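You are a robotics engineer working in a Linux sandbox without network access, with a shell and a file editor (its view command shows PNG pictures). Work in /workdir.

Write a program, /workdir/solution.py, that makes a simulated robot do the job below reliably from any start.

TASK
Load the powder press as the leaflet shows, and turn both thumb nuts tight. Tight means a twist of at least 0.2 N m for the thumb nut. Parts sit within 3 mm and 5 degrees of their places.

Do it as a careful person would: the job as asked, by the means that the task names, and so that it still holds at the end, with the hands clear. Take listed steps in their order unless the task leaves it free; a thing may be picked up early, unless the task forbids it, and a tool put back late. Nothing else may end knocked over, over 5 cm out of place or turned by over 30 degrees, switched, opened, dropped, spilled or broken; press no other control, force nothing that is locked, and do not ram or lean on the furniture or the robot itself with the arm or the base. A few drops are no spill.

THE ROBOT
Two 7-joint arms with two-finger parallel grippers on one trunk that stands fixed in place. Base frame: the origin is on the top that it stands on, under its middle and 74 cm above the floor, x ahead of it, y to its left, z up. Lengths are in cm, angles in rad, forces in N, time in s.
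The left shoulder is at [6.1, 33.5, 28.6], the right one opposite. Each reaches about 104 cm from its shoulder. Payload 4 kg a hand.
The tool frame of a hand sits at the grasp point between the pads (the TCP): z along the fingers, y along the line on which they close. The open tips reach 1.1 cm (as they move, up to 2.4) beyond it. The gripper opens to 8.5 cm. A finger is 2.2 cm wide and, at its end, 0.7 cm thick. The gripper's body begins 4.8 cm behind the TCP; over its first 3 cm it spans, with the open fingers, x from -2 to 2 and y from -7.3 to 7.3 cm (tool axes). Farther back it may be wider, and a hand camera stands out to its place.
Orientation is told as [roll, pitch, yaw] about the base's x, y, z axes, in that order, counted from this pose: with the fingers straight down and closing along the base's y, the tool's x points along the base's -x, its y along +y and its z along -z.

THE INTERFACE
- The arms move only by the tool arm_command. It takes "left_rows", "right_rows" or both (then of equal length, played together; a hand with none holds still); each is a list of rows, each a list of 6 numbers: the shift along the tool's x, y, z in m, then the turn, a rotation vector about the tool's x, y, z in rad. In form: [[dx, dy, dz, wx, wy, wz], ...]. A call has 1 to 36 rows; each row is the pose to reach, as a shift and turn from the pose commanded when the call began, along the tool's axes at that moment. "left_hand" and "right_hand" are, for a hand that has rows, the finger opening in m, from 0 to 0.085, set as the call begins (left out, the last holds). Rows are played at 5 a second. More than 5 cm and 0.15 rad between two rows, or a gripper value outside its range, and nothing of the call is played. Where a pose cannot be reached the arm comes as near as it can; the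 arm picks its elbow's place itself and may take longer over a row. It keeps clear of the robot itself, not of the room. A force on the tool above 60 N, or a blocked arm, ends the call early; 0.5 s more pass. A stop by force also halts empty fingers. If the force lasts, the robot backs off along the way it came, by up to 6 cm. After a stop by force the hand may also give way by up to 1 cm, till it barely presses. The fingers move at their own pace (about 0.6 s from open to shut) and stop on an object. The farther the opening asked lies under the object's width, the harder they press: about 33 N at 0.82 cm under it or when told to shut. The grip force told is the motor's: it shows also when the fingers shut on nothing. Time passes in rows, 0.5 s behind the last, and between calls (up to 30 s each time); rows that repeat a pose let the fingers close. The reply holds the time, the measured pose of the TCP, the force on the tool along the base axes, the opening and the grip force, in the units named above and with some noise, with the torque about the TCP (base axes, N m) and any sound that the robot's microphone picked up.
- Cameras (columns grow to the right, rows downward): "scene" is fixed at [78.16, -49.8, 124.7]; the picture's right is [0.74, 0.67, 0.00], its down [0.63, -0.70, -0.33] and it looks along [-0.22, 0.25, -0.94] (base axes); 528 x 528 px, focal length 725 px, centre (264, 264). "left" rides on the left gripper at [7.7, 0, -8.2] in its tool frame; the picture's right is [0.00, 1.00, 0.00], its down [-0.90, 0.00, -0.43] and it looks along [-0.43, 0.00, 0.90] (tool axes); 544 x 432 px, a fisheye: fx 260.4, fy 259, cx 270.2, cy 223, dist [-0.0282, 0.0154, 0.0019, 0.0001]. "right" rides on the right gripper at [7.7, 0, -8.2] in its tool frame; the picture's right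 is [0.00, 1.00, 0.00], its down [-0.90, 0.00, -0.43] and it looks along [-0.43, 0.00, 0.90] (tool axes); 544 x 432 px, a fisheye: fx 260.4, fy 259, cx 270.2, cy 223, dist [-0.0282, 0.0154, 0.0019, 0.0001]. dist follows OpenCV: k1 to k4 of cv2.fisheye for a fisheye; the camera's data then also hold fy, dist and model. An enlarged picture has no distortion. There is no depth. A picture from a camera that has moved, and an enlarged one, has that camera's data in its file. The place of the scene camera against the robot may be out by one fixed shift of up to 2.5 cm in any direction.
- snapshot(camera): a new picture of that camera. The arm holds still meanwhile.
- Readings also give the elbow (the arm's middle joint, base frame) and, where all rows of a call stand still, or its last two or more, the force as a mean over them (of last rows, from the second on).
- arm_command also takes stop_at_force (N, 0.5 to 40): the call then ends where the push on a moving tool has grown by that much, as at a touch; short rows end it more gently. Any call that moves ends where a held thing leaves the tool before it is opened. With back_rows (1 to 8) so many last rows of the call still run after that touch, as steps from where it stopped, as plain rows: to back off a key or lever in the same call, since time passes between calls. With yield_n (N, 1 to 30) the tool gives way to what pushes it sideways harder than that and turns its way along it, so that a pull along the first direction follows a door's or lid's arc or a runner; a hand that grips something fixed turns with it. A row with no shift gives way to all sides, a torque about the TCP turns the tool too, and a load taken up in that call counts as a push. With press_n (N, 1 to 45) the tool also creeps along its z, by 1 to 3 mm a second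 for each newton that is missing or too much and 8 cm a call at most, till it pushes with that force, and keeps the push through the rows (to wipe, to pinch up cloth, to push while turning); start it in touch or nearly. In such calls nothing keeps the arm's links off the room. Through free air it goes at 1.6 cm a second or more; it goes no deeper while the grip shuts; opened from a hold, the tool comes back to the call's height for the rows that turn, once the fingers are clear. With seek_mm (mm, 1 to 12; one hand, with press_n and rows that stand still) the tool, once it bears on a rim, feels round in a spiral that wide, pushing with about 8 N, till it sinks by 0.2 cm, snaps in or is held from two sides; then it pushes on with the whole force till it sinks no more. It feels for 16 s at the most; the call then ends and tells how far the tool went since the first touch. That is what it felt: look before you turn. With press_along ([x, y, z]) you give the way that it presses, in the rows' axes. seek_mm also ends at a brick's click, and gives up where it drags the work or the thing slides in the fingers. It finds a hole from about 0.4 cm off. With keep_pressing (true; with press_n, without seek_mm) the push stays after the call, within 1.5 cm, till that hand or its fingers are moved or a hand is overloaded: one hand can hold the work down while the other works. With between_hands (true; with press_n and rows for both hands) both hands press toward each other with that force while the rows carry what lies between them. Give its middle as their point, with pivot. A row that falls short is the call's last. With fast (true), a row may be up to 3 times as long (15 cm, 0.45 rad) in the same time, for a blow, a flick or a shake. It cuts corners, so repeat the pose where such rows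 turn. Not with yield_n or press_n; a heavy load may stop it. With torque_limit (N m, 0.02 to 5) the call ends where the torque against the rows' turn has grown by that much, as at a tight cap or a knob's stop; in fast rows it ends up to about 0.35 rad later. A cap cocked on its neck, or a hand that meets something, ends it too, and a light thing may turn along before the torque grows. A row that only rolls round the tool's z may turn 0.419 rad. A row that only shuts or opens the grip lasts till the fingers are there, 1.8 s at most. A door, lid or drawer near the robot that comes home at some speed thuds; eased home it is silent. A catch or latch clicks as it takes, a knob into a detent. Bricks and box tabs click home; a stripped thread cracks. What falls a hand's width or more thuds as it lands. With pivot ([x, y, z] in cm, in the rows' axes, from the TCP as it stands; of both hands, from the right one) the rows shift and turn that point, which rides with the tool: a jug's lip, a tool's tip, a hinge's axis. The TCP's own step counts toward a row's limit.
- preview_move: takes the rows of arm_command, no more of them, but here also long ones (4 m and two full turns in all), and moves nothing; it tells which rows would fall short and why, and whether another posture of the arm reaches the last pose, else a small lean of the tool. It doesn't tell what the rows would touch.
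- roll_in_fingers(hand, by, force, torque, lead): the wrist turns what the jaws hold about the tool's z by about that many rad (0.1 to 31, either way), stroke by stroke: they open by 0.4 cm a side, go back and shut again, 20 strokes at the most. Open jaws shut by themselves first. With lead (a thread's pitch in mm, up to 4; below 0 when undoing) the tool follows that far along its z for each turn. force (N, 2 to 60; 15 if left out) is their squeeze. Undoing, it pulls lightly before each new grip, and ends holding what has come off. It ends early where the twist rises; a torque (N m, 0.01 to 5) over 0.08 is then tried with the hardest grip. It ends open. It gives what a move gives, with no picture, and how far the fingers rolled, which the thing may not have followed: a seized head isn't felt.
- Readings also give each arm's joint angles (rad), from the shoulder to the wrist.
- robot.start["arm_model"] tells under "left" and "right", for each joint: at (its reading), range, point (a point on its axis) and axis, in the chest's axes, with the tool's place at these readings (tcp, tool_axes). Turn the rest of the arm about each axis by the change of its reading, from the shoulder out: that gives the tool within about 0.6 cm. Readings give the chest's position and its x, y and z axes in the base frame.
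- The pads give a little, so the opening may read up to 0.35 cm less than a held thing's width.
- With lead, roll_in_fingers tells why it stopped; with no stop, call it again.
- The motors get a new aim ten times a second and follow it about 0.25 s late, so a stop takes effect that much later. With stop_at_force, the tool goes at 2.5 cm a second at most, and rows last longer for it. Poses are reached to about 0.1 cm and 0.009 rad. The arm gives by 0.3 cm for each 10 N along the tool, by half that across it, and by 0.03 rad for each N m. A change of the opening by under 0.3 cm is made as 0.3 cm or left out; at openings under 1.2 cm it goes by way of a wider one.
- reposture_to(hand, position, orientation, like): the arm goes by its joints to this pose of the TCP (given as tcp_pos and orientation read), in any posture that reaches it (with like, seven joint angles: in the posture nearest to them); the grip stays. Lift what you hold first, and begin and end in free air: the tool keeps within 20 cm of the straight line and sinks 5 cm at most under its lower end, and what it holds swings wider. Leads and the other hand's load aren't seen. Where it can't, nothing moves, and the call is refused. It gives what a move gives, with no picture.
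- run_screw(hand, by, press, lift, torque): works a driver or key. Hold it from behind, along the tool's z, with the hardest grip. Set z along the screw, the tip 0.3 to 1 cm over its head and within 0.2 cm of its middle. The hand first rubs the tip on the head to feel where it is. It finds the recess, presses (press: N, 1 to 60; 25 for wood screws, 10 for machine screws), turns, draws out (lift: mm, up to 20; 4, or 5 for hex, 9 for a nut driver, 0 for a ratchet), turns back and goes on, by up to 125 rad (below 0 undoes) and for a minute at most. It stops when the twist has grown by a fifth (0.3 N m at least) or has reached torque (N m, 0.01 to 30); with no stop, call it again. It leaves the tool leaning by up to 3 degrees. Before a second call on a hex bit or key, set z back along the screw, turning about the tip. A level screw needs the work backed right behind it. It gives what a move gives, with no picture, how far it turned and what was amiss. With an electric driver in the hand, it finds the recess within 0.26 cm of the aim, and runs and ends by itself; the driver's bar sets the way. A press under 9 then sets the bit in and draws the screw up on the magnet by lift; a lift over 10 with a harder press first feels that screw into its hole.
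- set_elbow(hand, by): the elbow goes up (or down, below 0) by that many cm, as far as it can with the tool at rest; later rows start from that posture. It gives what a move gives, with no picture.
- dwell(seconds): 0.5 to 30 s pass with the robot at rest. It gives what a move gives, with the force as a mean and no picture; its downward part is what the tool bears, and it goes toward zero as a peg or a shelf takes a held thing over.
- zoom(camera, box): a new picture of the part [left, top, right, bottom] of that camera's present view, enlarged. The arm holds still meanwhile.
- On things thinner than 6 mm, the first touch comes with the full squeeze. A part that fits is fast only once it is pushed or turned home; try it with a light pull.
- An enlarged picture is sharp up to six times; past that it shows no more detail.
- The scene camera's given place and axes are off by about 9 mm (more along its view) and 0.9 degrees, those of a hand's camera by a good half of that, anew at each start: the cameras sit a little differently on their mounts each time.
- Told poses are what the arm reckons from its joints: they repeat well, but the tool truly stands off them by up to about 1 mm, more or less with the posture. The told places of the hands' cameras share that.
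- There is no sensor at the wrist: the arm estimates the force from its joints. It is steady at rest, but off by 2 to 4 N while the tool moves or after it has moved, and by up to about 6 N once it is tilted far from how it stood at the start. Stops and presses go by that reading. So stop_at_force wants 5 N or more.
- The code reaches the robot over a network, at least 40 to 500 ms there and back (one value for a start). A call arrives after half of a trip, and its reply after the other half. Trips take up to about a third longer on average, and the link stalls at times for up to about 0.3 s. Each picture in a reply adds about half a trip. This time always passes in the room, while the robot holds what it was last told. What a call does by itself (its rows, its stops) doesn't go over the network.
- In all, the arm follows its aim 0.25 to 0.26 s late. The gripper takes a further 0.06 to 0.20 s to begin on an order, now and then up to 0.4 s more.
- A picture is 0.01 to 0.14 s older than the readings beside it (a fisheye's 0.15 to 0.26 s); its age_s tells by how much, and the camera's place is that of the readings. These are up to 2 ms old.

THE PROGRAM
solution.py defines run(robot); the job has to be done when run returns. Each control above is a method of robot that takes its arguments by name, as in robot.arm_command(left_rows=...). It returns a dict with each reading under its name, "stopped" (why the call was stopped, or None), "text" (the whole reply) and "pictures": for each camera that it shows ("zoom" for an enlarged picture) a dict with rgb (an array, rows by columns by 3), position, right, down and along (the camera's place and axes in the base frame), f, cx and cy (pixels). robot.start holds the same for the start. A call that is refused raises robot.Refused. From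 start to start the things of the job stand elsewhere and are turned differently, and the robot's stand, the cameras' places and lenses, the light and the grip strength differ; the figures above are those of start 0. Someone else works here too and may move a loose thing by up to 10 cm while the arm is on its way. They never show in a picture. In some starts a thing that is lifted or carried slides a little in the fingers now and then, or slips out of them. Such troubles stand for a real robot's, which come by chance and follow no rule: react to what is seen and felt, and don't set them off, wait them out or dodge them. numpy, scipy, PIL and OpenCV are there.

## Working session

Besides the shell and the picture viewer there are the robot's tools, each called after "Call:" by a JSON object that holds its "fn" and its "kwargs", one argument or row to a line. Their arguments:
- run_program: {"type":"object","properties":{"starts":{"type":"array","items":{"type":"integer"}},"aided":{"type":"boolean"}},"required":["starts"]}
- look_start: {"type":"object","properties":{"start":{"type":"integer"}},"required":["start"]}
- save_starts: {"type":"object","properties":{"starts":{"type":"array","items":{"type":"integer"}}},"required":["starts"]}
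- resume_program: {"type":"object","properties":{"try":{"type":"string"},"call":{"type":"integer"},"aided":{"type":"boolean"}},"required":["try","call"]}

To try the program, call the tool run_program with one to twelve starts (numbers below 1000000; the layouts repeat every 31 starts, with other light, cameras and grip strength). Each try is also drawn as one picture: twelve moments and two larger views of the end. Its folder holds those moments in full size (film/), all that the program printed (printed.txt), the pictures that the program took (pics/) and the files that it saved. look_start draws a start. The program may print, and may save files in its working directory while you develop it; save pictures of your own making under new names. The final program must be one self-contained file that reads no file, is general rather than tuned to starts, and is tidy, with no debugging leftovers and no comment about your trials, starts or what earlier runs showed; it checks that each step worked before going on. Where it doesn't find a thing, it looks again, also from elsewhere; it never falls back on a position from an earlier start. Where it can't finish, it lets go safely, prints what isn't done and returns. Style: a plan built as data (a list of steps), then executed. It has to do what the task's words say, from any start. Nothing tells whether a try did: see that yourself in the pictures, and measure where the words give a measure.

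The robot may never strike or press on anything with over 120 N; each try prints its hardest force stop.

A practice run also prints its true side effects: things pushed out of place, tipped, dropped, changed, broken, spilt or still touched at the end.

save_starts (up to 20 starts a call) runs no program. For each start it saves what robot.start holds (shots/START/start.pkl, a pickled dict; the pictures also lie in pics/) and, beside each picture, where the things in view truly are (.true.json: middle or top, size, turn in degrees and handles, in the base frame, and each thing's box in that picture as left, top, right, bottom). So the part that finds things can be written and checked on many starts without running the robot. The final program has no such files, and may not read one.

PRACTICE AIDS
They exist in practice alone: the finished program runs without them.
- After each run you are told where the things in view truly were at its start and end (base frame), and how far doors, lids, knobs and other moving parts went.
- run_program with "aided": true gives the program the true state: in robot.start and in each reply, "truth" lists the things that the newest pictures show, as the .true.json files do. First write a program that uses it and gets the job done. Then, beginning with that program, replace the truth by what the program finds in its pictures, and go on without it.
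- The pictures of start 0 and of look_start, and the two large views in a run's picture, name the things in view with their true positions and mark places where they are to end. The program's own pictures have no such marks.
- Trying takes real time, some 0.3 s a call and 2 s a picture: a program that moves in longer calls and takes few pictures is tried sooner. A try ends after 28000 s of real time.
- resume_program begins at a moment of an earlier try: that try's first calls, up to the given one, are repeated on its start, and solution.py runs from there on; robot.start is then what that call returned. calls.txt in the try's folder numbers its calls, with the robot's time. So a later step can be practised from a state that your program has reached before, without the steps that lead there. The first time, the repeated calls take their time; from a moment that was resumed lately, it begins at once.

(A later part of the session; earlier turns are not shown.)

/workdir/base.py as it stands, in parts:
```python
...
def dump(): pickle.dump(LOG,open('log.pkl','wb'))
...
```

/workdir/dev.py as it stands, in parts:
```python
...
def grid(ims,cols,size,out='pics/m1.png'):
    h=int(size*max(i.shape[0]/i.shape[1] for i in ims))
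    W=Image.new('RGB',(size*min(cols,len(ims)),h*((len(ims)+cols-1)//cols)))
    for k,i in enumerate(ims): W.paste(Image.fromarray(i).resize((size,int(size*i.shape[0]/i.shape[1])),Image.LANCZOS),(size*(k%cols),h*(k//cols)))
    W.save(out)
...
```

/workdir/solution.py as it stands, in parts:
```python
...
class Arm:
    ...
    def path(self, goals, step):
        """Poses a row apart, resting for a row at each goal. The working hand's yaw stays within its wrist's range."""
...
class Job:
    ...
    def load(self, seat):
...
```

```bash
cd /workdir && cat src/z_log.py; cat > t22.py <<'E'
import pickle,glob,os,numpy as np
import solution as S
np.set_printoptions(precision=2,suppress=True,linewidth=230)
for r in sorted(glob.glob('runs/*/log.pkl')):
    if r[5:8]<'016' or os.path.getsize(r)==0: continue
    try: log=pickle.load(open(r,'rb'))
    except Exception as e: print('unreadable',r); continue
    prev=None
    for e in log:
        if e[0]!='note': prev=e; continue
        a=e[1]
        if a[0]=='twist':
            v=np.array(a[2]); 
            print(r[5:-8],'F %.0f'%prev[2].get('right_finger_force',0),'idle %.2f'%a[1],'n',len(v),'tail %.2f sd %.3f'%(v[-12:].mean(),v[-12:].std()) if len(v)>20 else '',v)
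E
python3 t22.py | cut -c1-260
```

```text
import pickle as _pk, traceback as _tb
np.set_printoptions(precision=3,suppress=True,linewidth=200)
class _Log:
    def __init__(s, robot):
        s._r=robot; s.start=robot.start; s.Refused=robot.Refused; s.log=[('start',{},s._slim(robot.start))]; s.clock=0; s.n=0; s.lines=[]
    def _slim(s,o):
        o=dict(o)
        if o.get('pictures'):
            o['pictures']={c:{k:(cv2.imencode('.png',v)[1] if k=='rgb' else v) for k,v in p.items()} for c,p in o['pictures'].items()}
        return o
    def __getattr__(s,n):
        def f(**k):
            o=getattr(s._r,n)(**k); s.log.append((n,k,s._slim(o))); s.clock=o.get('clock',s.clock); s.n+=1; return o
        return f
_R=None
def note(*a):
    if _R is None: return
    a=tuple(str(x) if isinstance(x,Exception) else (x.p,x.R) if isinstance(x,Pose) else x for x in a)
    _R.log.append(('note',a,None))
    t=f'{_R.n:4d} {_R.clock:6.1f} '+' '.join(f'{x:.3f}' if isinstance(x,(float,np.floating)) else x[:70] if isinstance(x,str) else str(x) for x in a if not (isinstance(x,tuple) and np.ndim(x[-1])==2))
    _R.lines.append(t)
    if a[0] in('seek','tight'): print(t[:200])
_run=run
def run(robot):
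    global _R
    _R=_Log(robot)
    try: _run(_R)
    except Exception: _tb.print_exc(); print(_tb.format_exc()[-1500:])
    finally:
        _pk.dump(_R.log,open('log.pkl','wb')); open('notes.txt','w').write('\n'.join(_R.lines)+'\n')
016_start100 F 29 idle -0.03 n 26 tail 0.18 sd 0.072 [0.08 0.18 0.24 0.37 0.37 0.22 0.22 0.21 0.23 0.17 0.24 0.3  0.4  0.34 0.28 0.12 0.12 0.19 0.25 0.31 0.23 0.16 0.1  0.09 0.12 0.14]
016_start100 F 29 idle -0.03 n 26 tail 0.18 sd 0.083 [0.1  0.02 0.14 0.1  0.21 0.15 0.09 0.17 0.09 0.18 0.31 0.35 0.36 0.28 0.31 0.15 0.11 0.07 0.17 0.27 0.32 0.29 0.14 0.17 0.09 0.15]
016_start101 F 22 idle -0.05 n 26 tail 0.19 sd 0.100 [ 0.23  0.18  0.29  0.29  0.24  0.14  0.05  0.15  0.21  0.1  -0.01  0.24  0.17  0.34  0.13  0.12  0.18  0.12  0.16  0.41  0.2   0.29  0.31  0.16  0.01  0.2 ]
016_start101 F 21 idle -0.08 n 26 tail 0.23 sd 0.113 [0.09 0.15 0.32 0.04 0.41 0.22 0.47 0.33 0.18 0.07 0.36 0.1  0.13 0.07 0.34 0.13 0.48 0.19 0.3  0.03 0.22 0.22 0.31 0.17 0.22 0.12]
016_start105 F 33 idle -0.05 n 5  [0.23 0.35 0.49 0.44 0.5 ]
016_start105 F 33 idle -0.04 n 26 tail 0.24 sd 0.089 [0.12 0.35 0.4  0.35 0.35 0.12 0.26 0.15 0.23 0.33 0.38 0.33 0.27 0.26 0.2  0.14 0.23 0.17 0.39 0.39 0.32 0.28 0.11 0.16 0.18 0.27]
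016_start106 F 44 idle -0.07 n 26 tail 0.30 sd 0.101 [0.26 0.16 0.15 0.24 0.3  0.35 0.44 0.32 0.34 0.31 0.29 0.2  0.31 0.46 0.46 0.42 0.42 0.32 0.23 0.14 0.14 0.26 0.3  0.34 0.37 0.25]
016_start106 F 44 idle 0.01 n 7  [0.16 0.2  0.35 0.3  0.43 0.49 0.51]
016_start109 F 27 idle -0.13 n 26 tail 0.25 sd 0.082 [0.28 0.18 0.18 0.08 0.06 0.1  0.22 0.23 0.16 0.27 0.31 0.14 0.13 0.08 0.17 0.22 0.22 0.33 0.24 0.23 0.21 0.16 0.45 0.31 0.29 0.15]
016_start109 F 27 idle -0.15 n 26 tail 0.23 sd 0.096 [0.16 0.24 0.35 0.33 0.36 0.23 0.24 0.14 0.17 0.15 0.39 0.39 0.25 0.25 0.26 0.26 0.01 0.16 0.3  0.3  0.27 0.25 0.13 0.22 0.16 0.4 ]
016_start110 F 36 idle -0.18 n 26 tail 0.28 sd 0.058 [0.39 0.39 0.3  0.2  0.13 0.14 0.36 0.41 0.42 0.37 0.26 0.29 0.19 0.06 0.23 0.24 0.33 0.3  0.26 0.19 0.26 0.22 0.35 0.38 0.31 0.2 ]
016_start110 F 36 idle -0.19 n 26 tail 0.21 sd 0.127 [ 0.26  0.13  0.15  0.13  0.14  0.23  0.34  0.29  0.3   0.19  0.11  0.1   0.21  0.32  0.38  0.45  0.29  0.11  0.14 -0.01  0.13  0.18  0.29  0.26  0.07  0.16]
016_start111 F 41 idle 0.03 n 4  [0.29 0.43 0.39 0.57]
016_start111 F 40 idle 0.03 n 9  [0.38 0.34 0.35 0.33 0.39 0.45 0.45 0.45 0.46]
016_start114 F 22 idle -0.06 n 26 tail 0.23 sd 0.136 [0.15 0.03 0.39 0.38 0.29 0.16 0.05 0.2  0.29 0.21 0.25 0.24 0.13 0.18 0.06 0.06 0.05 0.3  0.32 0.46 0.1  0.25 0.39 0.38 0.25 0.24]
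016_start114 F 23 idle 0.03 n 26 tail 0.23 sd 0.136 [ 0.15  0.34  0.24  0.12  0.14  0.13  0.07  0.09  0.12  0.21  0.17  0.49  0.24  0.19 -0.05  0.28  0.22  0.35  0.36  0.46  0.19  0.32  0.06  0.11  0.21  0.17]
016_start116 F 43 idle 0.17 n 21 tail 0.37 sd 0.133 [0.31 0.29 0.4  0.47 0.41 0.35 0.24 0.16 0.09 0.21 0.32 0.44 0.5  0.33 0.26 0.22 0.26 0.28 0.36 0.59 0.61]
016_start116 F 44 idle 0.16 n 22 tail 0.32 sd 0.131 [0.42 0.33 0.41 0.39 0.39 0.24 0.26 0.28 0.07 0.18 0.32 0.46 0.38 0.19 0.14 0.09 0.19 0.29 0.42 0.45 0.45 0.46]
016_start117 F 44 idle 0.13 n 9  [0.45 0.37 0.34 0.35 0.43 0.43 0.39 0.5  0.53]
016_start117 F 44 idle 0.18 n 6  [0.23 0.18 0.28 0.36 0.5  0.63]
016_start94 F 25 idle -0.02 n 26 tail 0.18 sd 0.104 [0.04 0.06 0.17 0.16 0.17 0.08 0.17 0.15 0.07 0.07 0.16 0.14 0.32 0.22 0.1  0.19 0.08 0.   0.2  0.33 0.34 0.27 0.21 0.18 0.14 0.03]
016_start94 F 25 idle -0.02 n 26 tail 0.13 sd 0.077 [ 0.14  0.02  0.18  0.11  0.36  0.28  0.16  0.1   0.1   0.17  0.11  0.2   0.27  0.15  0.12  0.1   0.19  0.16  0.15  0.13  0.28  0.1   0.14  0.23 -0.05  0.1 ]
016_start96 F 35 idle 0.00 n 26 tail 0.24 sd 0.136 [ 0.2   0.15  0.15  0.3   0.34  0.33  0.31  0.28  0.33  0.26  0.21  0.18  0.24  0.37  0.28  0.21  0.1   0.07 -0.    0.16  0.38  0.42  0.45  0.32  0.3   0.24]
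016_start96 F 35 idle 0.03 n 26 tail 0.28 sd 0.135 [0.39 0.27 0.18 0.24 0.4  0.44 0.43 0.36 0.26 0.25 0.29 0.29 0.31 0.3  0.33 0.3  0.29 0.06 0.1  0.23 0.34 0.46 0.52 0.36 0.22 0.11]
017_start124 F 38 idle -0.03 n 26 tail 0.17 sd 0.109 [ 0.28  0.27  0.25  0.01  0.03  0.18  0.25  0.51  0.23  0.3   0.18  0.21  0.1   0.1   0.24  0.2   0.16  0.06  0.18  0.12  0.18 -0.03  0.05  0.25  0.38  0.3 ]
017_start124 F 38 idle -0.04 n 25 tail 0.30 sd 0.141 [ 0.56  0.27  0.25  0.26  0.07  0.07  0.52  0.3   0.32  0.3   0.15  0.34 -0.01  0.14  0.06  0.17  0.41  0.32  0.3   0.22  0.26  0.26  0.34  0.56  0.52]
017_start127 F 36 idle -0.11 n 7  [0.38 0.24 0.13 0.33 0.4  0.42 0.61]
017_start127 F 36 idle -0.07 n 26 tail 0.27 sd 0.114 [0.33 0.15 0.22 0.11 0.17 0.26 0.42 0.4  0.31 0.33 0.29 0.32 0.19 0.14 0.39 0.36 0.38 0.34 0.19 0.14 0.07 0.1  0.29 0.34 0.41 0.26]
017_start131 F 37 idle 0.00 n 26 tail 0.21 sd 0.096 [0.31 0.08 0.15 0.36 0.41 0.22 0.35 0.14 0.22 0.14 0.26 0.2  0.28 0.38 0.33 0.16 0.07 0.26 0.25 0.22 0.28 0.37 0.2  0.25 0.09 0.06]
017_start131 F 36 idle -0.04 n 26 tail 0.26 sd 0.060 [0.14 0.14 0.26 0.17 0.27 0.31 0.28 0.4  0.23 0.09 0.14 0.22 0.42 0.47 0.26 0.33 0.28 0.2  0.12 0.25 0.33 0.24 0.31 0.28 0.28 0.18]
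017_start143 F 34 idle -0.05 n 16  [0.28 0.26 0.2  0.28 0.44 0.47 0.39 0.35 0.31 0.28 0.32 0.36 0.34 0.36 0.57 0.48]
017_start143 F 34 idle -0.03 n 26 tail 0.36 sd 0.091 [ 0.36  0.37  0.2   0.22  0.19  0.3   0.2   0.48  0.41  0.39  0.16  0.21  0.31 -0.02  0.35  0.42  0.48  0.3   0.42  0.21  0.26  0.22  0.42  0.36  0.45  0.46]
017_start152 F 38 idle 0.19 n 26 tail 0.26 sd 0.091 [0.16 0.23 0.2  0.32 0.33 0.27 0.21 0.15 0.19 0.31 0.41 0.31 0.32 0.3  0.15 0.12 0.1  0.21 0.35 0.36 0.36 0.33 0.31 0.29 0.21 0.24]
017_start152 F 39 idle 0.24 n 26 tail 0.30 sd 0.125 [0.18 0.13 0.02 0.05 0.15 0.26 0.45 0.27 0.2  0.22 0.18 0.16 0.26 0.34 0.43 0.36 0.18 0.23 0.21 0.06 0.14 0.32 0.46 0.44 0.4  0.31]
024_start1004 F 28 idle -0.10 n 26 tail 0.20 sd 0.083 [0.11 0.27 0.4  0.39 0.27 0.19 0.27 0.19 0.09 0.13 0.2  0.16 0.23 0.2  0.22 0.14 0.01 0.22 0.24 0.25 0.28 0.27 0.25 0.23 0.05 0.16]
024_start1004 F 28 idle -0.05 n 26 tail 0.19 sd 0.071 [0.18 0.29 0.28 0.23 0.21 0.23 0.28 0.24 0.26 0.3  0.28 0.21 0.29 0.24 0.16 0.03 0.14 0.19 0.29 0.21 0.18 0.26 0.19 0.16 0.29 0.26]
024_start1012 F 26 idle 0.02 n 26 tail 0.22 sd 0.122 [ 0.13  0.2   0.37  0.1   0.12  0.36  0.2   0.26  0.31  0.27  0.06  0.03  0.12 -0.02  0.07  0.12  0.36  0.16  0.28  0.21  0.02  0.22  0.4   0.43  0.2   0.26]
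024_start1012 F 26 idle -0.00 n 26 tail 0.18 sd 0.100 [ 0.14  0.13  0.16  0.25  0.09  0.18  0.08  0.05  0.14  0.04 -0.01  0.12  0.1   0.21  0.22  0.04  0.2   0.05  0.03  0.12  0.24  0.3   0.2   0.27  0.12  0.34]
024_start1020 F 24 idle 0.18 n 26 tail 0.23 sd 0.082 [0.22 0.35 0.23 0.13 0.18 0.06 0.04 0.2  0.32 0.2  0.32 0.27 0.22 0.28 0.16 0.11 0.26 0.23 0.27 0.11 0.25 0.22 0.25 0.23 0.35 0.4 ]
024_start1020 F 25 idle 0.22 n 26 tail 0.18 sd 0.095 [ 0.21  0.   -0.02 -0.06  0.09  0.25  0.14  0.11  0.07  0.16  0.14  0.21  0.27  0.23  0.22  0.01  0.11  0.11  0.1   0.2   0.32  0.36  0.26  0.19  0.13  0.18]
024_start1027 F 38 idle -0.00 n 26 tail 0.26 sd 0.097 [0.19 0.26 0.4  0.37 0.38 0.32 0.33 0.21 0.2  0.33 0.3  0.51 0.35 0.35 0.32 0.22 0.07 0.14 0.2  0.36 0.37 0.4  0.32 0.29 0.18 0.28]
024_start1027 F 38 idle 0.01 n 10  [0.15 0.47 0.32 0.24 0.25 0.19 0.32 0.48 0.47 0.47]
024_start1038 F 36 idle -0.08 n 26 tail 0.21 sd 0.130 [ 0.17  0.29  0.37  0.39  0.4   0.25  0.32  0.2   0.24  0.14  0.04  0.25  0.23  0.35  0.35  0.23  0.14  0.09  0.27  0.25  0.38  0.34  0.11  0.22  0.22 -0.11]
024_start1038 F 37 idle -0.09 n 26 tail 0.22 sd 0.089 [0.36 0.4  0.4  0.33 0.3  0.21 0.35 0.35 0.04 0.3  0.37 0.32 0.27 0.33 0.3  0.23 0.19 0.02 0.2  0.21 0.21 0.33 0.26 0.34 0.09 0.26]
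024_start1049 F 30 idle 0.03 n 26 tail 0.22 sd 0.082 [0.16 0.07 0.02 0.15 0.28 0.2  0.22 0.1  0.11 0.11 0.24 0.25 0.35 0.27 0.23 0.21 0.09 0.12 0.11 0.28 0.21 0.33 0.32 0.23 0.12 0.3 ]
024_start1049 F 30 idle -0.00 n 26 tail 0.18 sd 0.074 [0.22 0.12 0.19 0.23 0.25 0.42 0.23 0.18 0.14 0.04 0.08 0.09 0.18 0.3  0.26 0.14 0.16 0.14 0.11 0.1  0.29 0.27 0.1  0.18 0.26 0.07]
024_start1051 F 28 idle -0.05 n 26 tail 0.25 sd 0.120 [ 0.11  0.19  0.2   0.26  0.34  0.22  0.26  0.07 -0.02  0.21  0.28  0.3   0.35  0.28  0.3   0.14  0.05  0.21  0.29  0.41  0.42  0.41  0.29  0.15  0.1   0.26]
024_start1051 F 28 idle -0.03 n 26 tail 0.14 sd 0.142 [ 0.11  0.11  0.01  0.08  0.23  0.3   0.17  0.21  0.23  0.15  0.28  0.37  0.36  0.31  0.3   0.26  0.12 -0.12 -0.09 -0.03  0.11  0.32  0.23  0.19  0.21  0.2 ]
024_start1079 F 44 idle -0.10 n 7  [0.32 0.25 0.21 0.24 0.42 0.5  0.48]
024_start1079 F 44 idle -0.06 n 26 tail 0.27 sd 0.103 [0.04 0.17 0.3  0.39 0.24 0.18 0.14 0.18 0.05 0.17 0.28 0.24 0.28 0.2  0.21 0.2  0.17 0.2  0.31 0.47 0.45 0.25 0.34 0.28 0.22 0.12]
024_start1095 F 39 idle -0.21 n 4  [0.22 0.41 0.44 0.55]
024_start1095 F 39 idle -0.22 n 8  [0.44 0.29 0.22 0.16 0.3  0.51 0.55 0.42]
024_start1111 F 42 idle 0.01 n 26 tail 0.34 sd 0.114 [0.27 0.13 0.1  0.18 0.39 0.39 0.44 0.35 0.42 0.36 0.15 0.13 0.22 0.38 0.4  0.38 0.54 0.42 0.28 0.19 0.16 0.26 0.44 0.44 0.3  0.21]
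024_start1111 F 43 idle -0.01 n 26 tail 0.34 sd 0.084 [0.23 0.39 0.35 0.38 0.33 0.38 0.42 0.44 0.44 0.11 0.2  0.07 0.11 0.2  0.34 0.45 0.29 0.31 0.2  0.23 0.38 0.33 0.41 0.51 0.37 0.3 ]
024_start137 F 41 idle -0.07 n 26 tail 0.28 sd 0.186 [ 0.33  0.28 -0.06  0.1   0.29  0.36  0.42  0.4   0.35  0.15  0.11  0.24  0.23  0.33  0.33  0.38  0.47  0.22  0.1   0.1   0.1   0.08  0.07  0.51  0.64  0.34]
024_start137 F 41 idle -0.13 n 8  [0.31 0.19 0.31 0.35 0.43 0.47 0.33 0.7 ]
025_start1003 F 36 idle -0.03 n 18  [0.42 0.49 0.38 0.24 0.22 0.17 0.02 0.21 0.32 0.37 0.31 0.2  0.25 0.26 0.24 0.35 0.5  0.55]
025_start1003 F 36 idle 0.06 n 26 tail 0.17 sd 0.089 [ 0.33  0.36  0.4   0.4   0.21  0.3   0.24  0.13  0.19  0.34  0.41  0.44  0.28  0.17  0.06 -0.05  0.11  0.18  0.19  0.24  0.22  0.19  0.14  0.25  0.2   0.29]
025_start1006 F 38 idle 0.01 n 26 tail 0.27 sd 0.081 [0.27 0.19 0.34 0.36 0.43 0.25 0.34 0.24 0.2  0.23 0.42 0.42 0.44 0.43 0.37 0.35 0.21 0.14 0.26 0.23 0.24 0.36 0.29 0.34 0.33 0.12]
025_start1006 F 38 idle 0.07 n 26 tail 0.24 sd 0.111 [0.13 0.15 0.31 0.51 0.3  0.29 0.19 0.21 0.18 0.4  0.38 0.46 0.4  0.27 0.2  0.09 0.16 0.09 0.19 0.4  0.41 0.25 0.12 0.26 0.3  0.38]
025_start1021 F 24 idle -0.04 n 26 tail 0.25 sd 0.077 [0.35 0.25 0.12 0.15 0.24 0.3  0.38 0.27 0.21 0.22 0.13 0.17 0.06 0.19 0.27 0.39 0.26 0.2  0.18 0.24 0.13 0.3  0.28 0.37 0.16 0.19]
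025_start1021 F 24 idle -0.02 n 26 tail 0.20 sd 0.103 [0.22 0.2  0.26 0.3  0.4  0.44 0.26 0.12 0.09 0.14 0.03 0.12 0.24 0.17 0.18 0.1  0.11 0.14 0.18 0.29 0.43 0.29 0.26 0.15 0.13 0.04]
025_start1050 F 33 idle 0.11 n 26 tail 0.19 sd 0.101 [ 0.22  0.28  0.21  0.17  0.2   0.1   0.33  0.35  0.35  0.2   0.22  0.18  0.17  0.4   0.33  0.17  0.22  0.13  0.17 -0.01  0.11  0.26  0.29  0.09  0.34  0.26]
025_start1050 F 33 idle 0.16 n 26 tail 0.22 sd 0.089 [ 0.25  0.23  0.14  0.15  0.13  0.2   0.29  0.3   0.38  0.17  0.19  0.11 -0.    0.1   0.15  0.25  0.13  0.24  0.22  0.16  0.06  0.14  0.3   0.3   0.36  0.33]
```

```bash
cd /workdir && sed -n 420,500p solution.py; sed -n 868,900p solution.py; cat x1.py | head -80; ls -la --time-style=full-iso e?.py x1.py tw.pkl; grep -l "tw.pkl" *.py
```

```text
STUD_X, STUD_TOP, SHOULDER_TOP, BED_TOP, BOARD_TOP = 4.6, 9.4, 7.0, 2.6, 0.8
LEAD = 0.125  # of the studs' thread

PAN = Shape("pan", [Tube(1.85, 0, 1.0)], [circle(1.855, 1.0), circle(1.78, 1.0), circle(1.85, 0.08)],
            circle(1.2, 1.0), (0.45, 0.30, 0.25), (0.2, 0.09, 0.5), 1.85, 1.0, 3.7, 0.45)
RING = Shape("ring", [Tube(2.5, 0, 2.0, 1.9)],
             [circle(2.48, 1.99), circle(2.01, 2.0), circle(1.9, 1.89), circle(2.5, 0.05), circle(1.9, 0.1)],
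             circle(2.25, 2.0), (-0.12, 0.10, -0.4), (0.07, 0.06, 0.2), 2.5, 2.0, 5.0, 0.6)
TILE = Shape("tile", [Tube(1.8, 0.1, 1.1)], [circle(1.8, 1.1), circle(1.7, 1.2), circle(1.8, 0.11)],
             circle(1.2, 1.2), (-0.85, 0.10, 0.15), (0.26, 0.14, 0.5), 1.8, 1.2, 3.6, 0.7)
PLUNGER = Shape("plunger", [Tube(1.8, 0.1, 0.86), Tube(1.1, 0.8, 2.37)],
                [circle(1.79, 0.86), circle(1.8, 0.1), circle(1.08, 2.37), circle(1.1, 0.9, count=24)],
                circle(0.7, 2.4), (-0.18, 0.12, 0.5), (0.07, 0.06, 0.35), 1.8, 2.4, 2.2, 1.3)
BRIDGE = Shape("bridge", [Block((-6.2, -1.3, 0), (6.2, 1.3, 1.2))],
               [rectangle(6.165, 1.275, 1.2), rectangle(6.2, 1.3, 0.03)] + [circle(0.475, 1.2, x) for x in (STUD_X, -STUD_X)],
               rectangle(3.5, 0.6, 1.2), (0.56, 0.06, -0.07), (0.2, 0.09, 0.5), 1.3, 1.2, 2.6, 0.25)
NUT = Shape("nut", [Tube(1.5, 0.5, 1.5), Tube(1.0, 0, 0.5)],
            [circle(1.46, 1.5), circle(0.433, 1.5, count=36), circle(1.49, 0.5), circle(1.0, 0, count=16)],
            circle(1.0, 1.5), (0.03, -0.52, -0.1), (0.2, 0.16, 0.5), 1.5, 1.5, 3.0, 0.45)
PARTS = (PAN, RING, TILE, PLUNGER, BRIDGE, NUT)

# The bed's origin lies on the table, under its middle.
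BED = Shape("bed", [Block((-6.8, -4.2, BOARD_TOP), (6.8, 4.2, 2.56))]
            + [Tube(r, z0, z1, x=x) for x in (-STUD_X, STUD_X) for r, z0, z1 in ((0.7, 2.56, 6.96), (0.4, 6.96, 9.36))],
            [rectangle(6.8, 4.2, 2.56), circle(1.9, 2.56)]
            + [circle(r, z, x, n) for x in (-STUD_X, STUD_X) for r, z, n in ((0.7, 6.96, 24), (0.32, 9.36, 16))],
            rectangle(6.0, 3.2, BED_TOP), (-0.26, 0.22, -0.19), (0.07, 0.06, 0.2), 4.2, 2 * BED_TOP)
# The corner brackets and the two rests; the table and the work board. Both share the bed's origin.
FITTINGS = Shape("fittings",
                 [Block((x - 1.15, y - 1.15, 0), (x + 1.15, y + 1.15, 1.8)) for x in (-6.25, 6.25) for y in (-3.65, 3.65)]
                 + [Block((x - 0.35, -13.1, 0), (x + 0.35, -9.9, 1.8)) for x in (-3.2, 3.2)])
GROUND = Shape("ground", [Block((-99, -99, -9), (99, 99, 0)), Block((-28, -18, -1), (28, 10, BOARD_TOP))])


def fingers(tool, opening):
    """The fingers as far as they hide things from the hand's camera."""
    near, tip = opening / 2 - 0.12, tip_reach(opening) + 0.1
    solids = []
    for y0, y1, z0, z1, x in ((near, near + 1.0, tip - 4, tip, 1.2), (near + 0.4, near + 3.5, -6, tip - 2.0, 1.5)):
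        solids += [Block((-x, y0, z0), (x, y1, z1)), Block((-x, -y1, z0), (x, -y0, z1))]
    return Thing(Shape("fingers", solids), tool)


# ---------------------------------------------------------------- fitting shapes to pictures

SIGHT_STEPS = np.r_[0.003:0.05:0.006, 0.05:0.85:0.016]
FREE = np.array([3, 3, 3, 1, 1, 1.0])
SLIDING = np.array([3, 3, 1e-4, 1e-5, 1e-5, 1])
MOUNT_SPREAD = np.array([0.6, 0.6, 0.6, 0.015, 0.015, 0.015])


def in_sight(view, points, blockers):
    rays = points[:, None] + (view.camera.p - points)[:, None] * SIGHT_STEPS[:, None]
    seen = view.inside(view.project(points))
    for thing in blockers:
        seen[seen] = thing.distance(rays[seen]).min(-1) > -0.025
    return seen


@dataclass
class Edges:
    """Points on a thing's visible outline, and the pixels where they are taken to be."""
    view: View
    points: np.ndarray
    pixels: np.ndarray
    normals: np.ndarray
    strength: np.ndarray

    @classmethod
    def expected(cls, view, thing, blockers=()):
        outline = thing.shape.outline(thing.pose.local(view.camera.p))
        outline = outline[in_sight(view, thing.pose(outline[:, :3]), [thing, fingers(view.tool, view.opening), *blockers])]
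        pixels = view.project(thing.pose(outline[:, :3]))
        along = unit(view.project(thing.pose(outline[:, :3] + 0.01 * outline[:, 3:])) - pixels)
        return cls(view, outline[:, :3], pixels, along[:, ::-1] * [1, -1], np.ones(len(pixels)))

    def snapped(self, reach):
        """Moves each pixel along its normal to the likeliest edge within about that reach."""
        if not len(self.pixels):
                return pose
    raise Trouble("there is no free place on the board")


# ---------------------------------------------------------------- the job

ATTEMPTS = 7
CONVINCING = 0.56  # the agreement from which a fit counts as the thing itself
SURE_TWIST, AMPLE_TWIST = 0.25, 0.45  # N m as read; tight is 0.2
HOVER = 0.4
TOUCH = 6.0
SLIDE = 1.0  # how far a carried part may sink in the fingers


@dataclass(eq=False)
class Seat:
    """Where a part belongs, in the bed's frame."""
    shape: Shape
    z: float  # of its underside once it is seated
    rim: float  # the height at which it enters its seat
    x: float = 0.0
    guide: Shape = None  # the seated part that centres it
    ledge: float = 0.0  # the height at which the fingertips would land
    run: float = 0.0  # how far it has to be screwed down from where it first rests
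    yaw: float = PI - 0.5  # of the hand, so that no stud hides the seat


class Job:
    def __init__(self, robot):
        self.robot = robot
        self.arm = Arm(robot, "right")
        self.camera = Camera(robot, self.arm)
        self.bed = self.frame = None  # the bed has some play in its brackets; the frame is that of the board
import numpy as np
def run(robot):
    def yaw():
        o=robot.zoom(camera='right',box=[180,180,360,360]); p=last['right_tcp_pos']
        n=min([t for t in o['truth'] if 'nut' in t['name']],key=lambda t:np.linalg.norm(np.array(t['centre'][:2])-p[:2]))
        return n['yaw']
    def spin(a,n=1,**k):
        nonlocal last
        last=robot.arm_command(right_rows=[[0,0,0,0,0,a*(i+1)/n] for i in range(n)],**k); return last['right_ft_torque'][2]
    def grip(w):
        nonlocal last
        last=robot.arm_command(right_rows=[[0]*6]*4,right_hand=w)
    last=robot.roll_in_fingers(hand='right',by=6.1,force=20,lead=1.25)
    print(last['stopped'],last['right_orientation'],last['right_joint angles'][6],yaw())
    grip(0.04)
    j=last['right_joint angles'][6]
    spin(j+0.3,20); print(last["right_joint angles"][6],last["right_tcp_pos"])
    for rep in range(3):
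        grip(0)
        for k in range(13):
            t=[spin(0.025) for _ in range(3)]
            print(f"{yaw():.0f}:{np.mean(t):.2f}",end=' ')
        print()
        t=[spin(-0.05) for _ in range(6)]; print('undo',t,yaw())
        spin(-0.6,5); print(yaw())
        grip(0.04); spin(0.3,3)
-rw-r--r-- 1 agent agent  1110 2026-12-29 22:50:29.164992019 +0000 e1.py
-rw-r--r-- 1 agent agent  1125 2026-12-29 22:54:06.354654233 +0000 e2.py
-rw-r--r-- 1 agent agent  2421 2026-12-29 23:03:57.926036513 +0000 e3.py
-rw-r--r-- 1 agent agent  1613 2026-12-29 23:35:09.890874755 +0000 e4.py
-rw-r--r-- 1 agent agent   246 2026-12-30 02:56:36.342974776 +0000 ed.py
-rw-r--r-- 1 agent agent 11344 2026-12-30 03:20:47.430306565 +0000 tw.pkl
-rw-r--r-- 1 agent agent  1168 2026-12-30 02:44:51.451178591 +0000 x1.py
t12.py
```

```bash
cd /workdir && grep -n "roll_in" runs/027_start2032/calls.txt runs/026_start2017/calls.txt; awk '$1>=335 && $1<=375' runs/027_start2032/calls.txt; cat > t23.py <<'E'
import pickle,glob,os,numpy as np
import solution as S
np.set_printoptions(precision=2,suppress=True,linewidth=230)
log=pickle.load(open('runs/024_start1020/log.pkl','rb'))
on=False
for e in log:
    if e[0]=='note':
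        if e[1][0]=='step' and 'tight' in e[1][1]: on=True
        if on and e[1][0] in('step','roll','tight','twist'): print('NOTE',str(e[1])[:200])
        continue
    if on and e[0]=='roll_in_fingers': print(e[1],e[2]['text'][:900]); print([k for k in e[2]])
    if on and e[2].get('truth'): print(e[0],[t for t in e[2]['truth'] if 'nut' in t['name']])
E
python3 t23.py | cut -c1-1200 | head -50
```

```text
runs/027_start2032/calls.txt:358:358 593.1 s roll_in_fingers
runs/027_start2032/calls.txt:361:361 662.4 s roll_in_fingers
runs/027_start2032/calls.txt:364:364 710.1 s roll_in_fingers
runs/027_start2032/calls.txt:416:416 775.4 s roll_in_fingers
runs/027_start2032/calls.txt:467:467 889.6 s roll_in_fingers
runs/027_start2032/calls.txt:469:469 957.7 s roll_in_fingers
runs/027_start2032/calls.txt:471:471 1006.5 s roll_in_fingers
runs/027_start2032/calls.txt:523:523 1071.8 s roll_in_fingers
runs/027_start2032/calls.txt:575:575 1137.1 s roll_in_fingers
runs/026_start2017/calls.txt:394:394 600.5 s roll_in_fingers
runs/026_start2017/calls.txt:397:397 668.4 s roll_in_fingers
runs/026_start2017/calls.txt:400:400 717.2 s roll_in_fingers
runs/026_start2017/calls.txt:451:451 824.7 s roll_in_fingers
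runs/026_start2017/calls.txt:453:453 892.5 s roll_in_fingers
runs/026_start2017/calls.txt:455:455 941.1 s roll_in_fingers
runs/026_start2017/calls.txt:507:507 999.8 s roll_in_fingers
runs/026_start2017/calls.txt:559:559 1117.0 s roll_in_fingers
runs/026_start2017/calls.txt:561:561 1158.9 s roll_in_fingers
335 499.7 s arm_command
336 501.0 s dwell
337 501.2 s zoom
338 507.4 s arm_command
339 508.7 s dwell
340 508.9 s zoom
341 510.0 s zoom
342 511.6 s arm_command
343 512.9 s dwell
344 513.1 s zoom
345 513.9 s zoom
346 515.1 s arm_command
347 517.6 s arm_command
348 519.7 s arm_command
349 521.4 s arm_command
350 522.6 s dwell
351 522.8 s zoom
352 523.1 s zoom
353 524.8 s arm_command
354 526.1 s dwell
355 526.3 s zoom
356 526.6 s zoom
357 529.8 s arm_command
358 593.1 s roll_in_fingers
359 598.0 s arm_command
360 598.9 s arm_command
361 662.4 s roll_in_fingers
362 667.3 s arm_command
363 668.2 s arm_command
364 710.1 s roll_in_fingers
365 711.6 s arm_command
366 712.5 s arm_command
367 713.4 s arm_command
368 714.3 s arm_command
369 715.2 s arm_command
370 716.1 s arm_command
371 717.0 s arm_command
372 717.9 s arm_command
373 718.8 s arm_command
374 719.7 s arm_command
375 720.5 s arm_command
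NOTE ('step', 'turn the first nut tight')
arm_command [{'name': 'thumb nut', 'centre': [50.9, -14.2, 9.7], 'size': [3.0, 3.0, 1.5], 'yaw': -101.0, 'tilt': 0, 'foot_top_z': [8.9, 10.4]}, {'name': 'thumb nut', 'centre': [60.1, -14.2, 9.7], 'size': [3.0, 3.0, 1.5], 'yaw': -153.0, 'tilt': 0, 'foot_top_z': [8.9, 10.4]}]
dwell [{'name': 'thumb nut', 'centre': [50.9, -14.2, 9.7], 'size': [3.0, 3.0, 1.5], 'yaw': -101.0, 'tilt': 0, 'foot_top_z': [8.9, 10.4]}, {'name': 'thumb nut', 'centre': [60.1, -14.2, 9.7], 'size': [3.0, 3.0, 1.5], 'yaw': -153.0, 'tilt': 0, 'foot_top_z': [8.9, 10.4]}]
zoom [{'name': 'thumb nut', 'centre': [50.9, -14.2, 9.7], 'size': [3.0, 3.0, 1.5], 'yaw': -101.0, 'tilt': 0, 'foot_top_z': [8.9, 10.4]}, {'name': 'thumb nut', 'centre': [60.1, -14.2, 9.7], 'size': [3.0, 3.0, 1.5], 'yaw': -153.0, 'tilt': 0, 'foot_top_z': [8.9, 10.4]}]
zoom [{'name': 'thumb nut', 'centre': [50.9, -14.2, 9.7], 'size': [3.0, 3.0, 1.5], 'yaw': -101.0, 'tilt': 0, 'foot_top_z': [8.9, 10.4]}, {'name': 'thumb nut', 'centre': [60.1, -14.2, 9.7], 'size': [3.0, 3.0, 1.5], 'yaw': -153.0, 'tilt': 0, 'foot_top_z': [8.9, 10.4]}]
arm_command [{'name': 'thumb nut', 'centre': [50.9, -14.2, 9.7], 'size': [3.0, 3.0, 1.5], 'yaw': -101.0, 'tilt': 0, 'foot_top_z': [8.9, 10.4]}, {'name': 'thumb nut', 'centre': [60.1, -14.2, 9.7], 'size': [3.0, 3.0, 1.5], 'yaw': -153.0, 'tilt': 0, 'foot_top_z': [8.9, 10.4]}]
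{'hand': 'right', 'by': 31, 'force': 20, 'torque': 0.25, 'lead': 1.25} clock: 584.9
left_tcp_pos: [51.97, 18.02, 42.02]
left_orientation: [0.0, 0.002, 0.0]
left_contact_force: [1.3, -0.4, 1.1]
left_mean force: [1.25, -0.43, 1.17]
left_ft_torque: [0.09, 0.23, -0.03]
left_grip_width: 8.52
left_finger_force: 0.1
left_joint angles: [0.248, 0.436, -0.122, 0.939, 0.052, 1.77, 2.793]
left_elbow: [23.3, 29.2, 66.69]
right_tcp_pos: [51.04, -14.24, 11.58]
right_orientation: [0.009, -0.004, 0.019]
right_contact_force: [0.1, 0.7, -0.7]
right_mean force: [0.17, 0.56, -0.59]
right_ft_torque: [-0.24, -0.15, 0.05]
right_grip_width: 4.49
right_finger_force: 0.1
right_joint angles: [0.876, 0.73, 0.799, 1.669, -0.611, 1.004, -2.988]
right_elbow: [24.7, -11.68, 59.7]
chest position: [0.0, 0.0, 28.57]
chest axes: [[1.0, 0.0, 0.0], [0.0, 1.0, 0.0], [0.0, 0.0, 1.0]]
fingers rolled: 15.184
strokes: 6
['stopped', 'text', 'clock', 'left_tcp_pos', 'left_orientation', 'left_contact_force', 'left_mean force', 'left_ft_torque', 'left_grip_width', 'left_finger_force', 'left_joint angles', 'left_elbow', 'right_tcp_pos', 'right_orientation', 'right_contact_force', 'right_mean force', 'right_ft_torque', 'right_grip_width', 'right_finger_force', 'right_joint angles', 'right_elbow', 'chest position', 'chest axes', 'fingers rolled', 'strokes', 'truth', 'pictures']
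roll_in_fingers [{'name': 'thumb nut', 'centre': [50.9, -14.2, 9.4], 'size': [3.0, 3.0, 1.5], 'yaw': 106.0, 'tilt': 0, 'foot_top_z': [8.6, 10.1]}, {'name': 'thumb nut', 'centre': [60.1, -14.2, 9.7], 'size': [3.0, 3.0, 1.5], 'yaw': -153.0, 'tilt': 0, 'foot_top_z': [8.9, 10.4]}]
NOTE ('roll', None, 15.184, array([ 51.1 , -14.29,  11.6 ]), (np.float64(0.01901800014550048), array([ 0.01, -0.  ,  0.  ])))
arm_command [{'name': 'thumb nut', 'centre': [50.9, -14.2, 9.4], 'size': [3.0, 3.0, 1.5], 'yaw': 106.0, 'tilt': 0, 'foot_top_z': [8.6, 10.1]}, {'name': 'thumb nut', 'centre': [60.1, -14.2, 9.7], 'size': [3.0, 3.0, 1.5], 'yaw': -153.0, 'tilt': 0, 'foot_top_z': [8.9, 10.4]}]
{'hand': 'right', 'by': 31, 'force': 20, 'torque': 0.25, 'lead': 1.25} clock: 653.2
left_tcp_pos: [51.97, 18.02, 42.01]
left_orientation: [0.0, 0.002, 0.0]
left_contact_force: [1.2, -0.3, 0.9]
left_mean force: [1.19, -0.35, 0.91]
left_ft_torque: [0.07, 0.21, -0.03]
left_grip_width: 8.52
left_finger_force: 0.1
left_joint angles: [0.248, 0.436, -0.124, 0.939, 0.052, 1.77, 2.793]
left_elbow: [23.3, 29.2, 66.69]
right_tcp_pos: [50.97, -14.25, 11.16]
right_orientation: [0.009, -0.005, 0.028]
right_contact_force: [0.9, -1.6, 1.1]
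right_mean force: [0.94, -1.59, 1.13]
right_ft_torque: [0.15, 0.14, 0.04]
right_grip_width: 4.52
right_finger_force: 0.0
```

```bash
cd /workdir && cat > x2.py <<'E'
import numpy as np, pickle
def run(robot):
    last=robot.start; D={}
    def yaw():
        o=robot.zoom(camera='right',box=[180,180,360,360]); p=last['right_tcp_pos']
        n=min([t for t in o['truth'] if 'nut' in t['name']],key=lambda t:np.linalg.norm(np.array(t['centre'][:2])-p[:2]))
        return n['yaw']
    def spin(a,n=1,**k):
        nonlocal last
        last=robot.arm_command(right_rows=[[0,0,0,0,0,a*(i+1)/n] for i in range(n)],**k); return last['right_ft_torque'][2]
    def grip(w):
        nonlocal last
        last=robot.arm_command(right_rows=[[0]*6]*4,right_hand=w)
    def home(j0=1.2):
        grip(0.04); j=last['right_joint angles'][6]; spin(j-j0,int(abs(j-j0)/0.13)+1)
    print('j',last['right_joint angles'][6],'yaw',yaw(),last['right_tcp_pos'])
    print('rest',[robot.dwell(seconds=0.5)['right_ft_torque'][2] for _ in range(12)])
    home(); print('j',last['right_joint angles'][6])
    grip(0); print('F',last['right_finger_force'],last['right_grip_width'])
    rows=[]
    for k in range(84):
        t=spin(0.025); rows.append((t,last['right_grip_width'],last['right_finger_force'],last['right_joint angles'][6]))
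    D['slow']=rows; print('slow ->',yaw())
    for name,a,n,k in (('0.14',2.1,15,{}),('0.41',2.46,6,{}),('0.41',2.46,6,{})):
        home(); grip(0); spin(a,n,**k); print(name,'->',yaw(),last['stopped'])
    home(); last=robot.roll_in_fingers(hand='right',by=3,force=60,torque=1.0); print('roll',last['stopped'],last.get('fingers rolled'),yaw())
    home(); grip(0); rows=[]
    for k in range(40):
        t=spin(-0.025); rows.append((t,last['right_grip_width'],last['right_finger_force'],last['right_joint angles'][6],yaw() if k%2 else np.nan))
    D['undo']=rows
    print('undo',' '.join(f'{r[0]:.2f}' + (f'@{r[4]:.0f}' if r[4]==r[4] else '') for r in rows))
    pickle.dump(D,open('d.pkl','wb'))
E
cp x2.py solution.py
```

```text
(no output)
```

Call:
{"fn": "resume_program", "kwargs": {
  "try": "027_start2032",
  "call": 616,
  "aided": true
}}

```text
start 2032: the program ran to its end; ended at 1374 s after 183 calls; force stops 0; side effects: press nut2 is still touched; picture: runs/028_start2032/film.png
truly, at the start (base frame, cm): blush powder pan middle [36.6, -12.5, 1.3], turned 79.0 degrees; guide ring middle [37.0, -19.2, 1.8], turned 0.0 degrees; pressing tile middle [23.5, -8.4, 1.4], turned -27.0 degrees; plunger middle [61.2, -29.3, 2.0], turned -35.0 degrees; press bridge middle [48.8, -24.6, 2.2], turned 40.0 degrees; thumb nut middle [58.8, -7.1, 1.6], turned 93.0 degrees; thumb nut middle [77.9, -17.1, 1.6], turned 159.0 degrees; press leaflet middle [53.0, 10.4, 13.3], turned -7.0 degrees; brown work board middle [50.5, -18.2, 0.9], turned 0.0 degrees; press bed middle [50.5, -14.2, 5.1], turned 0.0 degrees
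truly, at the end (base frame, cm): blush powder pan middle [50.6, -14.2, 2.8], turned 51.0 degrees; guide ring middle [50.6, -14.2, 3.6], turned -29.0 degrees; pressing tile middle [50.6, -14.2, 3.9], turned -58.0 degrees; plunger middle [50.6, -14.2, 5.7], turned -65.0 degrees; press bridge middle [50.4, -14.2, 7.6], turned -1.0 degrees; thumb nut middle [45.9, -14.2, 8.9], turned 30.0 degrees; thumb nut middle [55.1, -14.3, 8.9], turned 102.0 degrees; press bed middle [50.5, -14.2, 5.1], turned 0.0 degrees; brown work board middle [50.5, -18.2, 0.9], turned 0.0 degrees; press leaflet middle [53.0, 10.4, 13.3], turned -7.0 degrees
j -1.833 yaw 102.0 [55.03, -14.31, 10.96]
rest [-0.12, -0.13, -0.12, -0.13, -0.15, -0.14, -0.13, -0.13, -0.12, -0.13, -0.12, -0.12]
j 0.682
F 23.7 2.94
slow -> 100.0
0.14 -> 100.0 None
0.41 -> 99.0 None
0.41 -> 99.0 None
roll None 3.002 99.0
undo -0.06 -0.05@99 0.07 0.08@99 0.13 0.10@99 0.13 0.13@100 0.04 0.02@100 -0.03 -0.05@100 -0.10 -0.14@100 -0.12 -0.12@100 -0.11 -0.07@100 -0.09 -0.03@101 -0.03 0.03@101 -0.04 -0.05@101 -0.01 -0.01@101 -0.01 -0.09@101 -0.06 -0.21@101 -0.20 -0.09@102 -0.14 -0.17@102 -0.13 -0.18@102 -0.13 -0.03@102 -0.04 -0.01@102
```

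```bash
cd /workdir && cp final_026.py solution.py && cat > t24.py <<'E'
import pickle,numpy as np,sys
import matplotlib; matplotlib.use('Agg'); import matplotlib.pyplot as plt
D=pickle.load(open('runs/028_start2032/d.pkl','rb'))
f,a=plt.subplots(3,2,figsize=(13,8))
for i,k in enumerate(('slow','undo')):
    r=np.array(D[k],float)
    for j in range(3): a[j,i].plot(-r[:,3],r[:,j],'.-'); a[j,i].set_title(k+' '+('torque','width','force')[j]); a[j,i].grid()
    print(k,r[:,0].mean(),r[:,0].std())
plt.tight_layout(); plt.savefig('pics/tw1.png',dpi=80)
E
python3 t24.py || python3 -c "
import pickle,numpy as np
np.set_printoptions(precision=2,suppress=True,linewidth=200)
D=pickle.load(open('runs/028_start2032/d.pkl','rb'))
for k in D: print(k); print(np.array(D[k],float).T[:4])"
```

```text
slow
[[ 0.2   0.34  0.32  0.33  0.29  0.32  0.29  0.44  0.41  0.44  0.27  0.26  0.22  0.13  0.16  0.24  0.23  0.19  0.34  0.32  0.35  0.38  0.34  0.3   0.24  0.35  0.34  0.14  0.12  0.18  0.18  0.27
   0.28  0.28  0.31  0.47  0.54  0.44  0.3   0.27  0.3   0.33  0.26  0.26  0.23  0.2   0.09  0.1   0.02  0.03  0.11  0.15  0.27  0.26  0.28  0.27  0.24  0.16  0.15  0.13  0.03  0.16  0.17  0.2
   0.3   0.37  0.31  0.25  0.32  0.3   0.36  0.31  0.31  0.26  0.42  0.42  0.28  0.24  0.18  0.08  0.15  0.11  0.14  0.21]
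 [ 2.94  2.91  2.94  2.94  2.94  2.94  3.01  3.01  3.01  3.01  3.01  3.01  3.01  2.94  2.94  2.94  2.94  2.91  2.94  2.94  2.94  2.94  3.01  3.01  3.01  3.01  3.01  3.01  3.01  2.94  2.94  2.94
   2.94  2.91  2.94  2.94  2.94  2.94  3.01  3.01  3.01  3.01  3.01  3.01  3.01  2.94  2.94  2.94  2.94  2.91  2.94  2.94  2.94  2.94  3.01  3.01  3.01  3.01  3.01  3.01  3.01  3.01  2.94  2.94
   2.94  2.94  2.94  2.94  2.94  2.94  3.01  3.01  3.01  3.01  3.01  3.01  3.01  3.01  2.94  2.94  2.94  2.94  2.94  2.94]
 [23.7  23.7  24.   23.6  23.7  23.6  23.7  23.6  24.3  23.6  23.8  24.   23.9  23.8  23.6  23.7  23.3  24.2  23.6  24.   23.8  23.9  23.8  24.1  23.5  23.5  23.8  23.6  23.9  23.8  23.8  24.
  24.5  23.9  23.4  23.9  23.7  23.9  23.1  23.4  24.2  23.8  23.7  23.1  23.7  23.2  23.9  23.7  23.8  24.   24.2  24.   23.9  23.7  23.9  23.8  24.1  23.1  23.8  23.9  23.6  23.6  23.3  24.2
  23.8  23.   24.   23.9  23.6  24.7  24.3  24.1  24.3  23.7  24.   23.4  24.2  24.1  23.9  23.3  23.8  24.   23.5  23.6 ]
 [ 0.67  0.65  0.63  0.61  0.59  0.57  0.55  0.53  0.51  0.49  0.47  0.45  0.42  0.4   0.38  0.36  0.34  0.32  0.29  0.28  0.26  0.24  0.22  0.2   0.18  0.15  0.13  0.11  0.09  0.07  0.05  0.03
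   0.01 -0.01 -0.03 -0.05 -0.07 -0.09 -0.11 -0.13 -0.15 -0.17 -0.19 -0.21 -0.24 -0.26 -0.28 -0.3  -0.32 -0.34 -0.36 -0.38 -0.4  -0.42 -0.44 -0.47 -0.49 -0.51 -0.53 -0.55 -0.57 -0.59 -0.61 -0.63
  -0.65 -0.67 -0.69 -0.71 -0.73 -0.76 -0.78 -0.8  -0.81 -0.84 -0.86 -0.88 -0.9  -0.93 -0.94 -0.96 -0.99 -1.01 -1.03 -1.05]]
undo
[[-0.06 -0.05  0.07  0.08  0.13  0.1   0.13  0.13  0.04  0.02 -0.03 -0.05 -0.1  -0.14 -0.12 -0.12 -0.11 -0.07 -0.09 -0.03 -0.03  0.03 -0.04 -0.05 -0.01 -0.01 -0.01 -0.09 -0.06 -0.21 -0.2  -0.09
  -0.14 -0.17 -0.13 -0.18 -0.13 -0.03 -0.04 -0.01]
 [ 3.01  3.01  3.01  3.01  3.01  3.01  2.94  2.94  2.94  2.94  2.94  2.94  2.94  2.94  2.94  3.01  3.01  3.01  3.01  3.01  3.01  3.01  2.94  2.94  2.94  2.94  2.94  2.94  2.94  2.94  2.94  2.94
   3.01  3.01  3.01  3.01  3.01  3.01  3.01  2.94]
 [24.   23.4  24.2  23.9  23.6  23.9  23.5  24.   23.6  24.2  24.   23.6  23.8  23.8  23.5  23.7  23.3  24.2  24.2  23.7  23.9  24.   23.7  23.5  24.2  24.4  23.9  24.1  24.2  23.6  24.   23.4
  23.8  23.9  24.5  23.9  23.9  23.5  24.1  23.6 ]
 [ 0.73  0.76  0.78  0.8   0.82  0.84  0.86  0.89  0.9   0.93  0.94  0.96  0.98  1.    1.02  1.04  1.06  1.08  1.1   1.12  1.15  1.18  1.2   1.23  1.24  1.26  1.28  1.3   1.32  1.34  1.36  1.38
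   1.41  1.42  1.45  1.47  1.49  1.51  1.53  1.55]]Traceback (most recent call last):
  File "/workdir/t24.py", line 2, in <module>
    import matplotlib; matplotlib.use('Agg'); import matplotlib.pyplot as plt
    ^^^^^^^^^^^^^^^^^
ModuleNotFoundError: No module named 'matplotlib'
```

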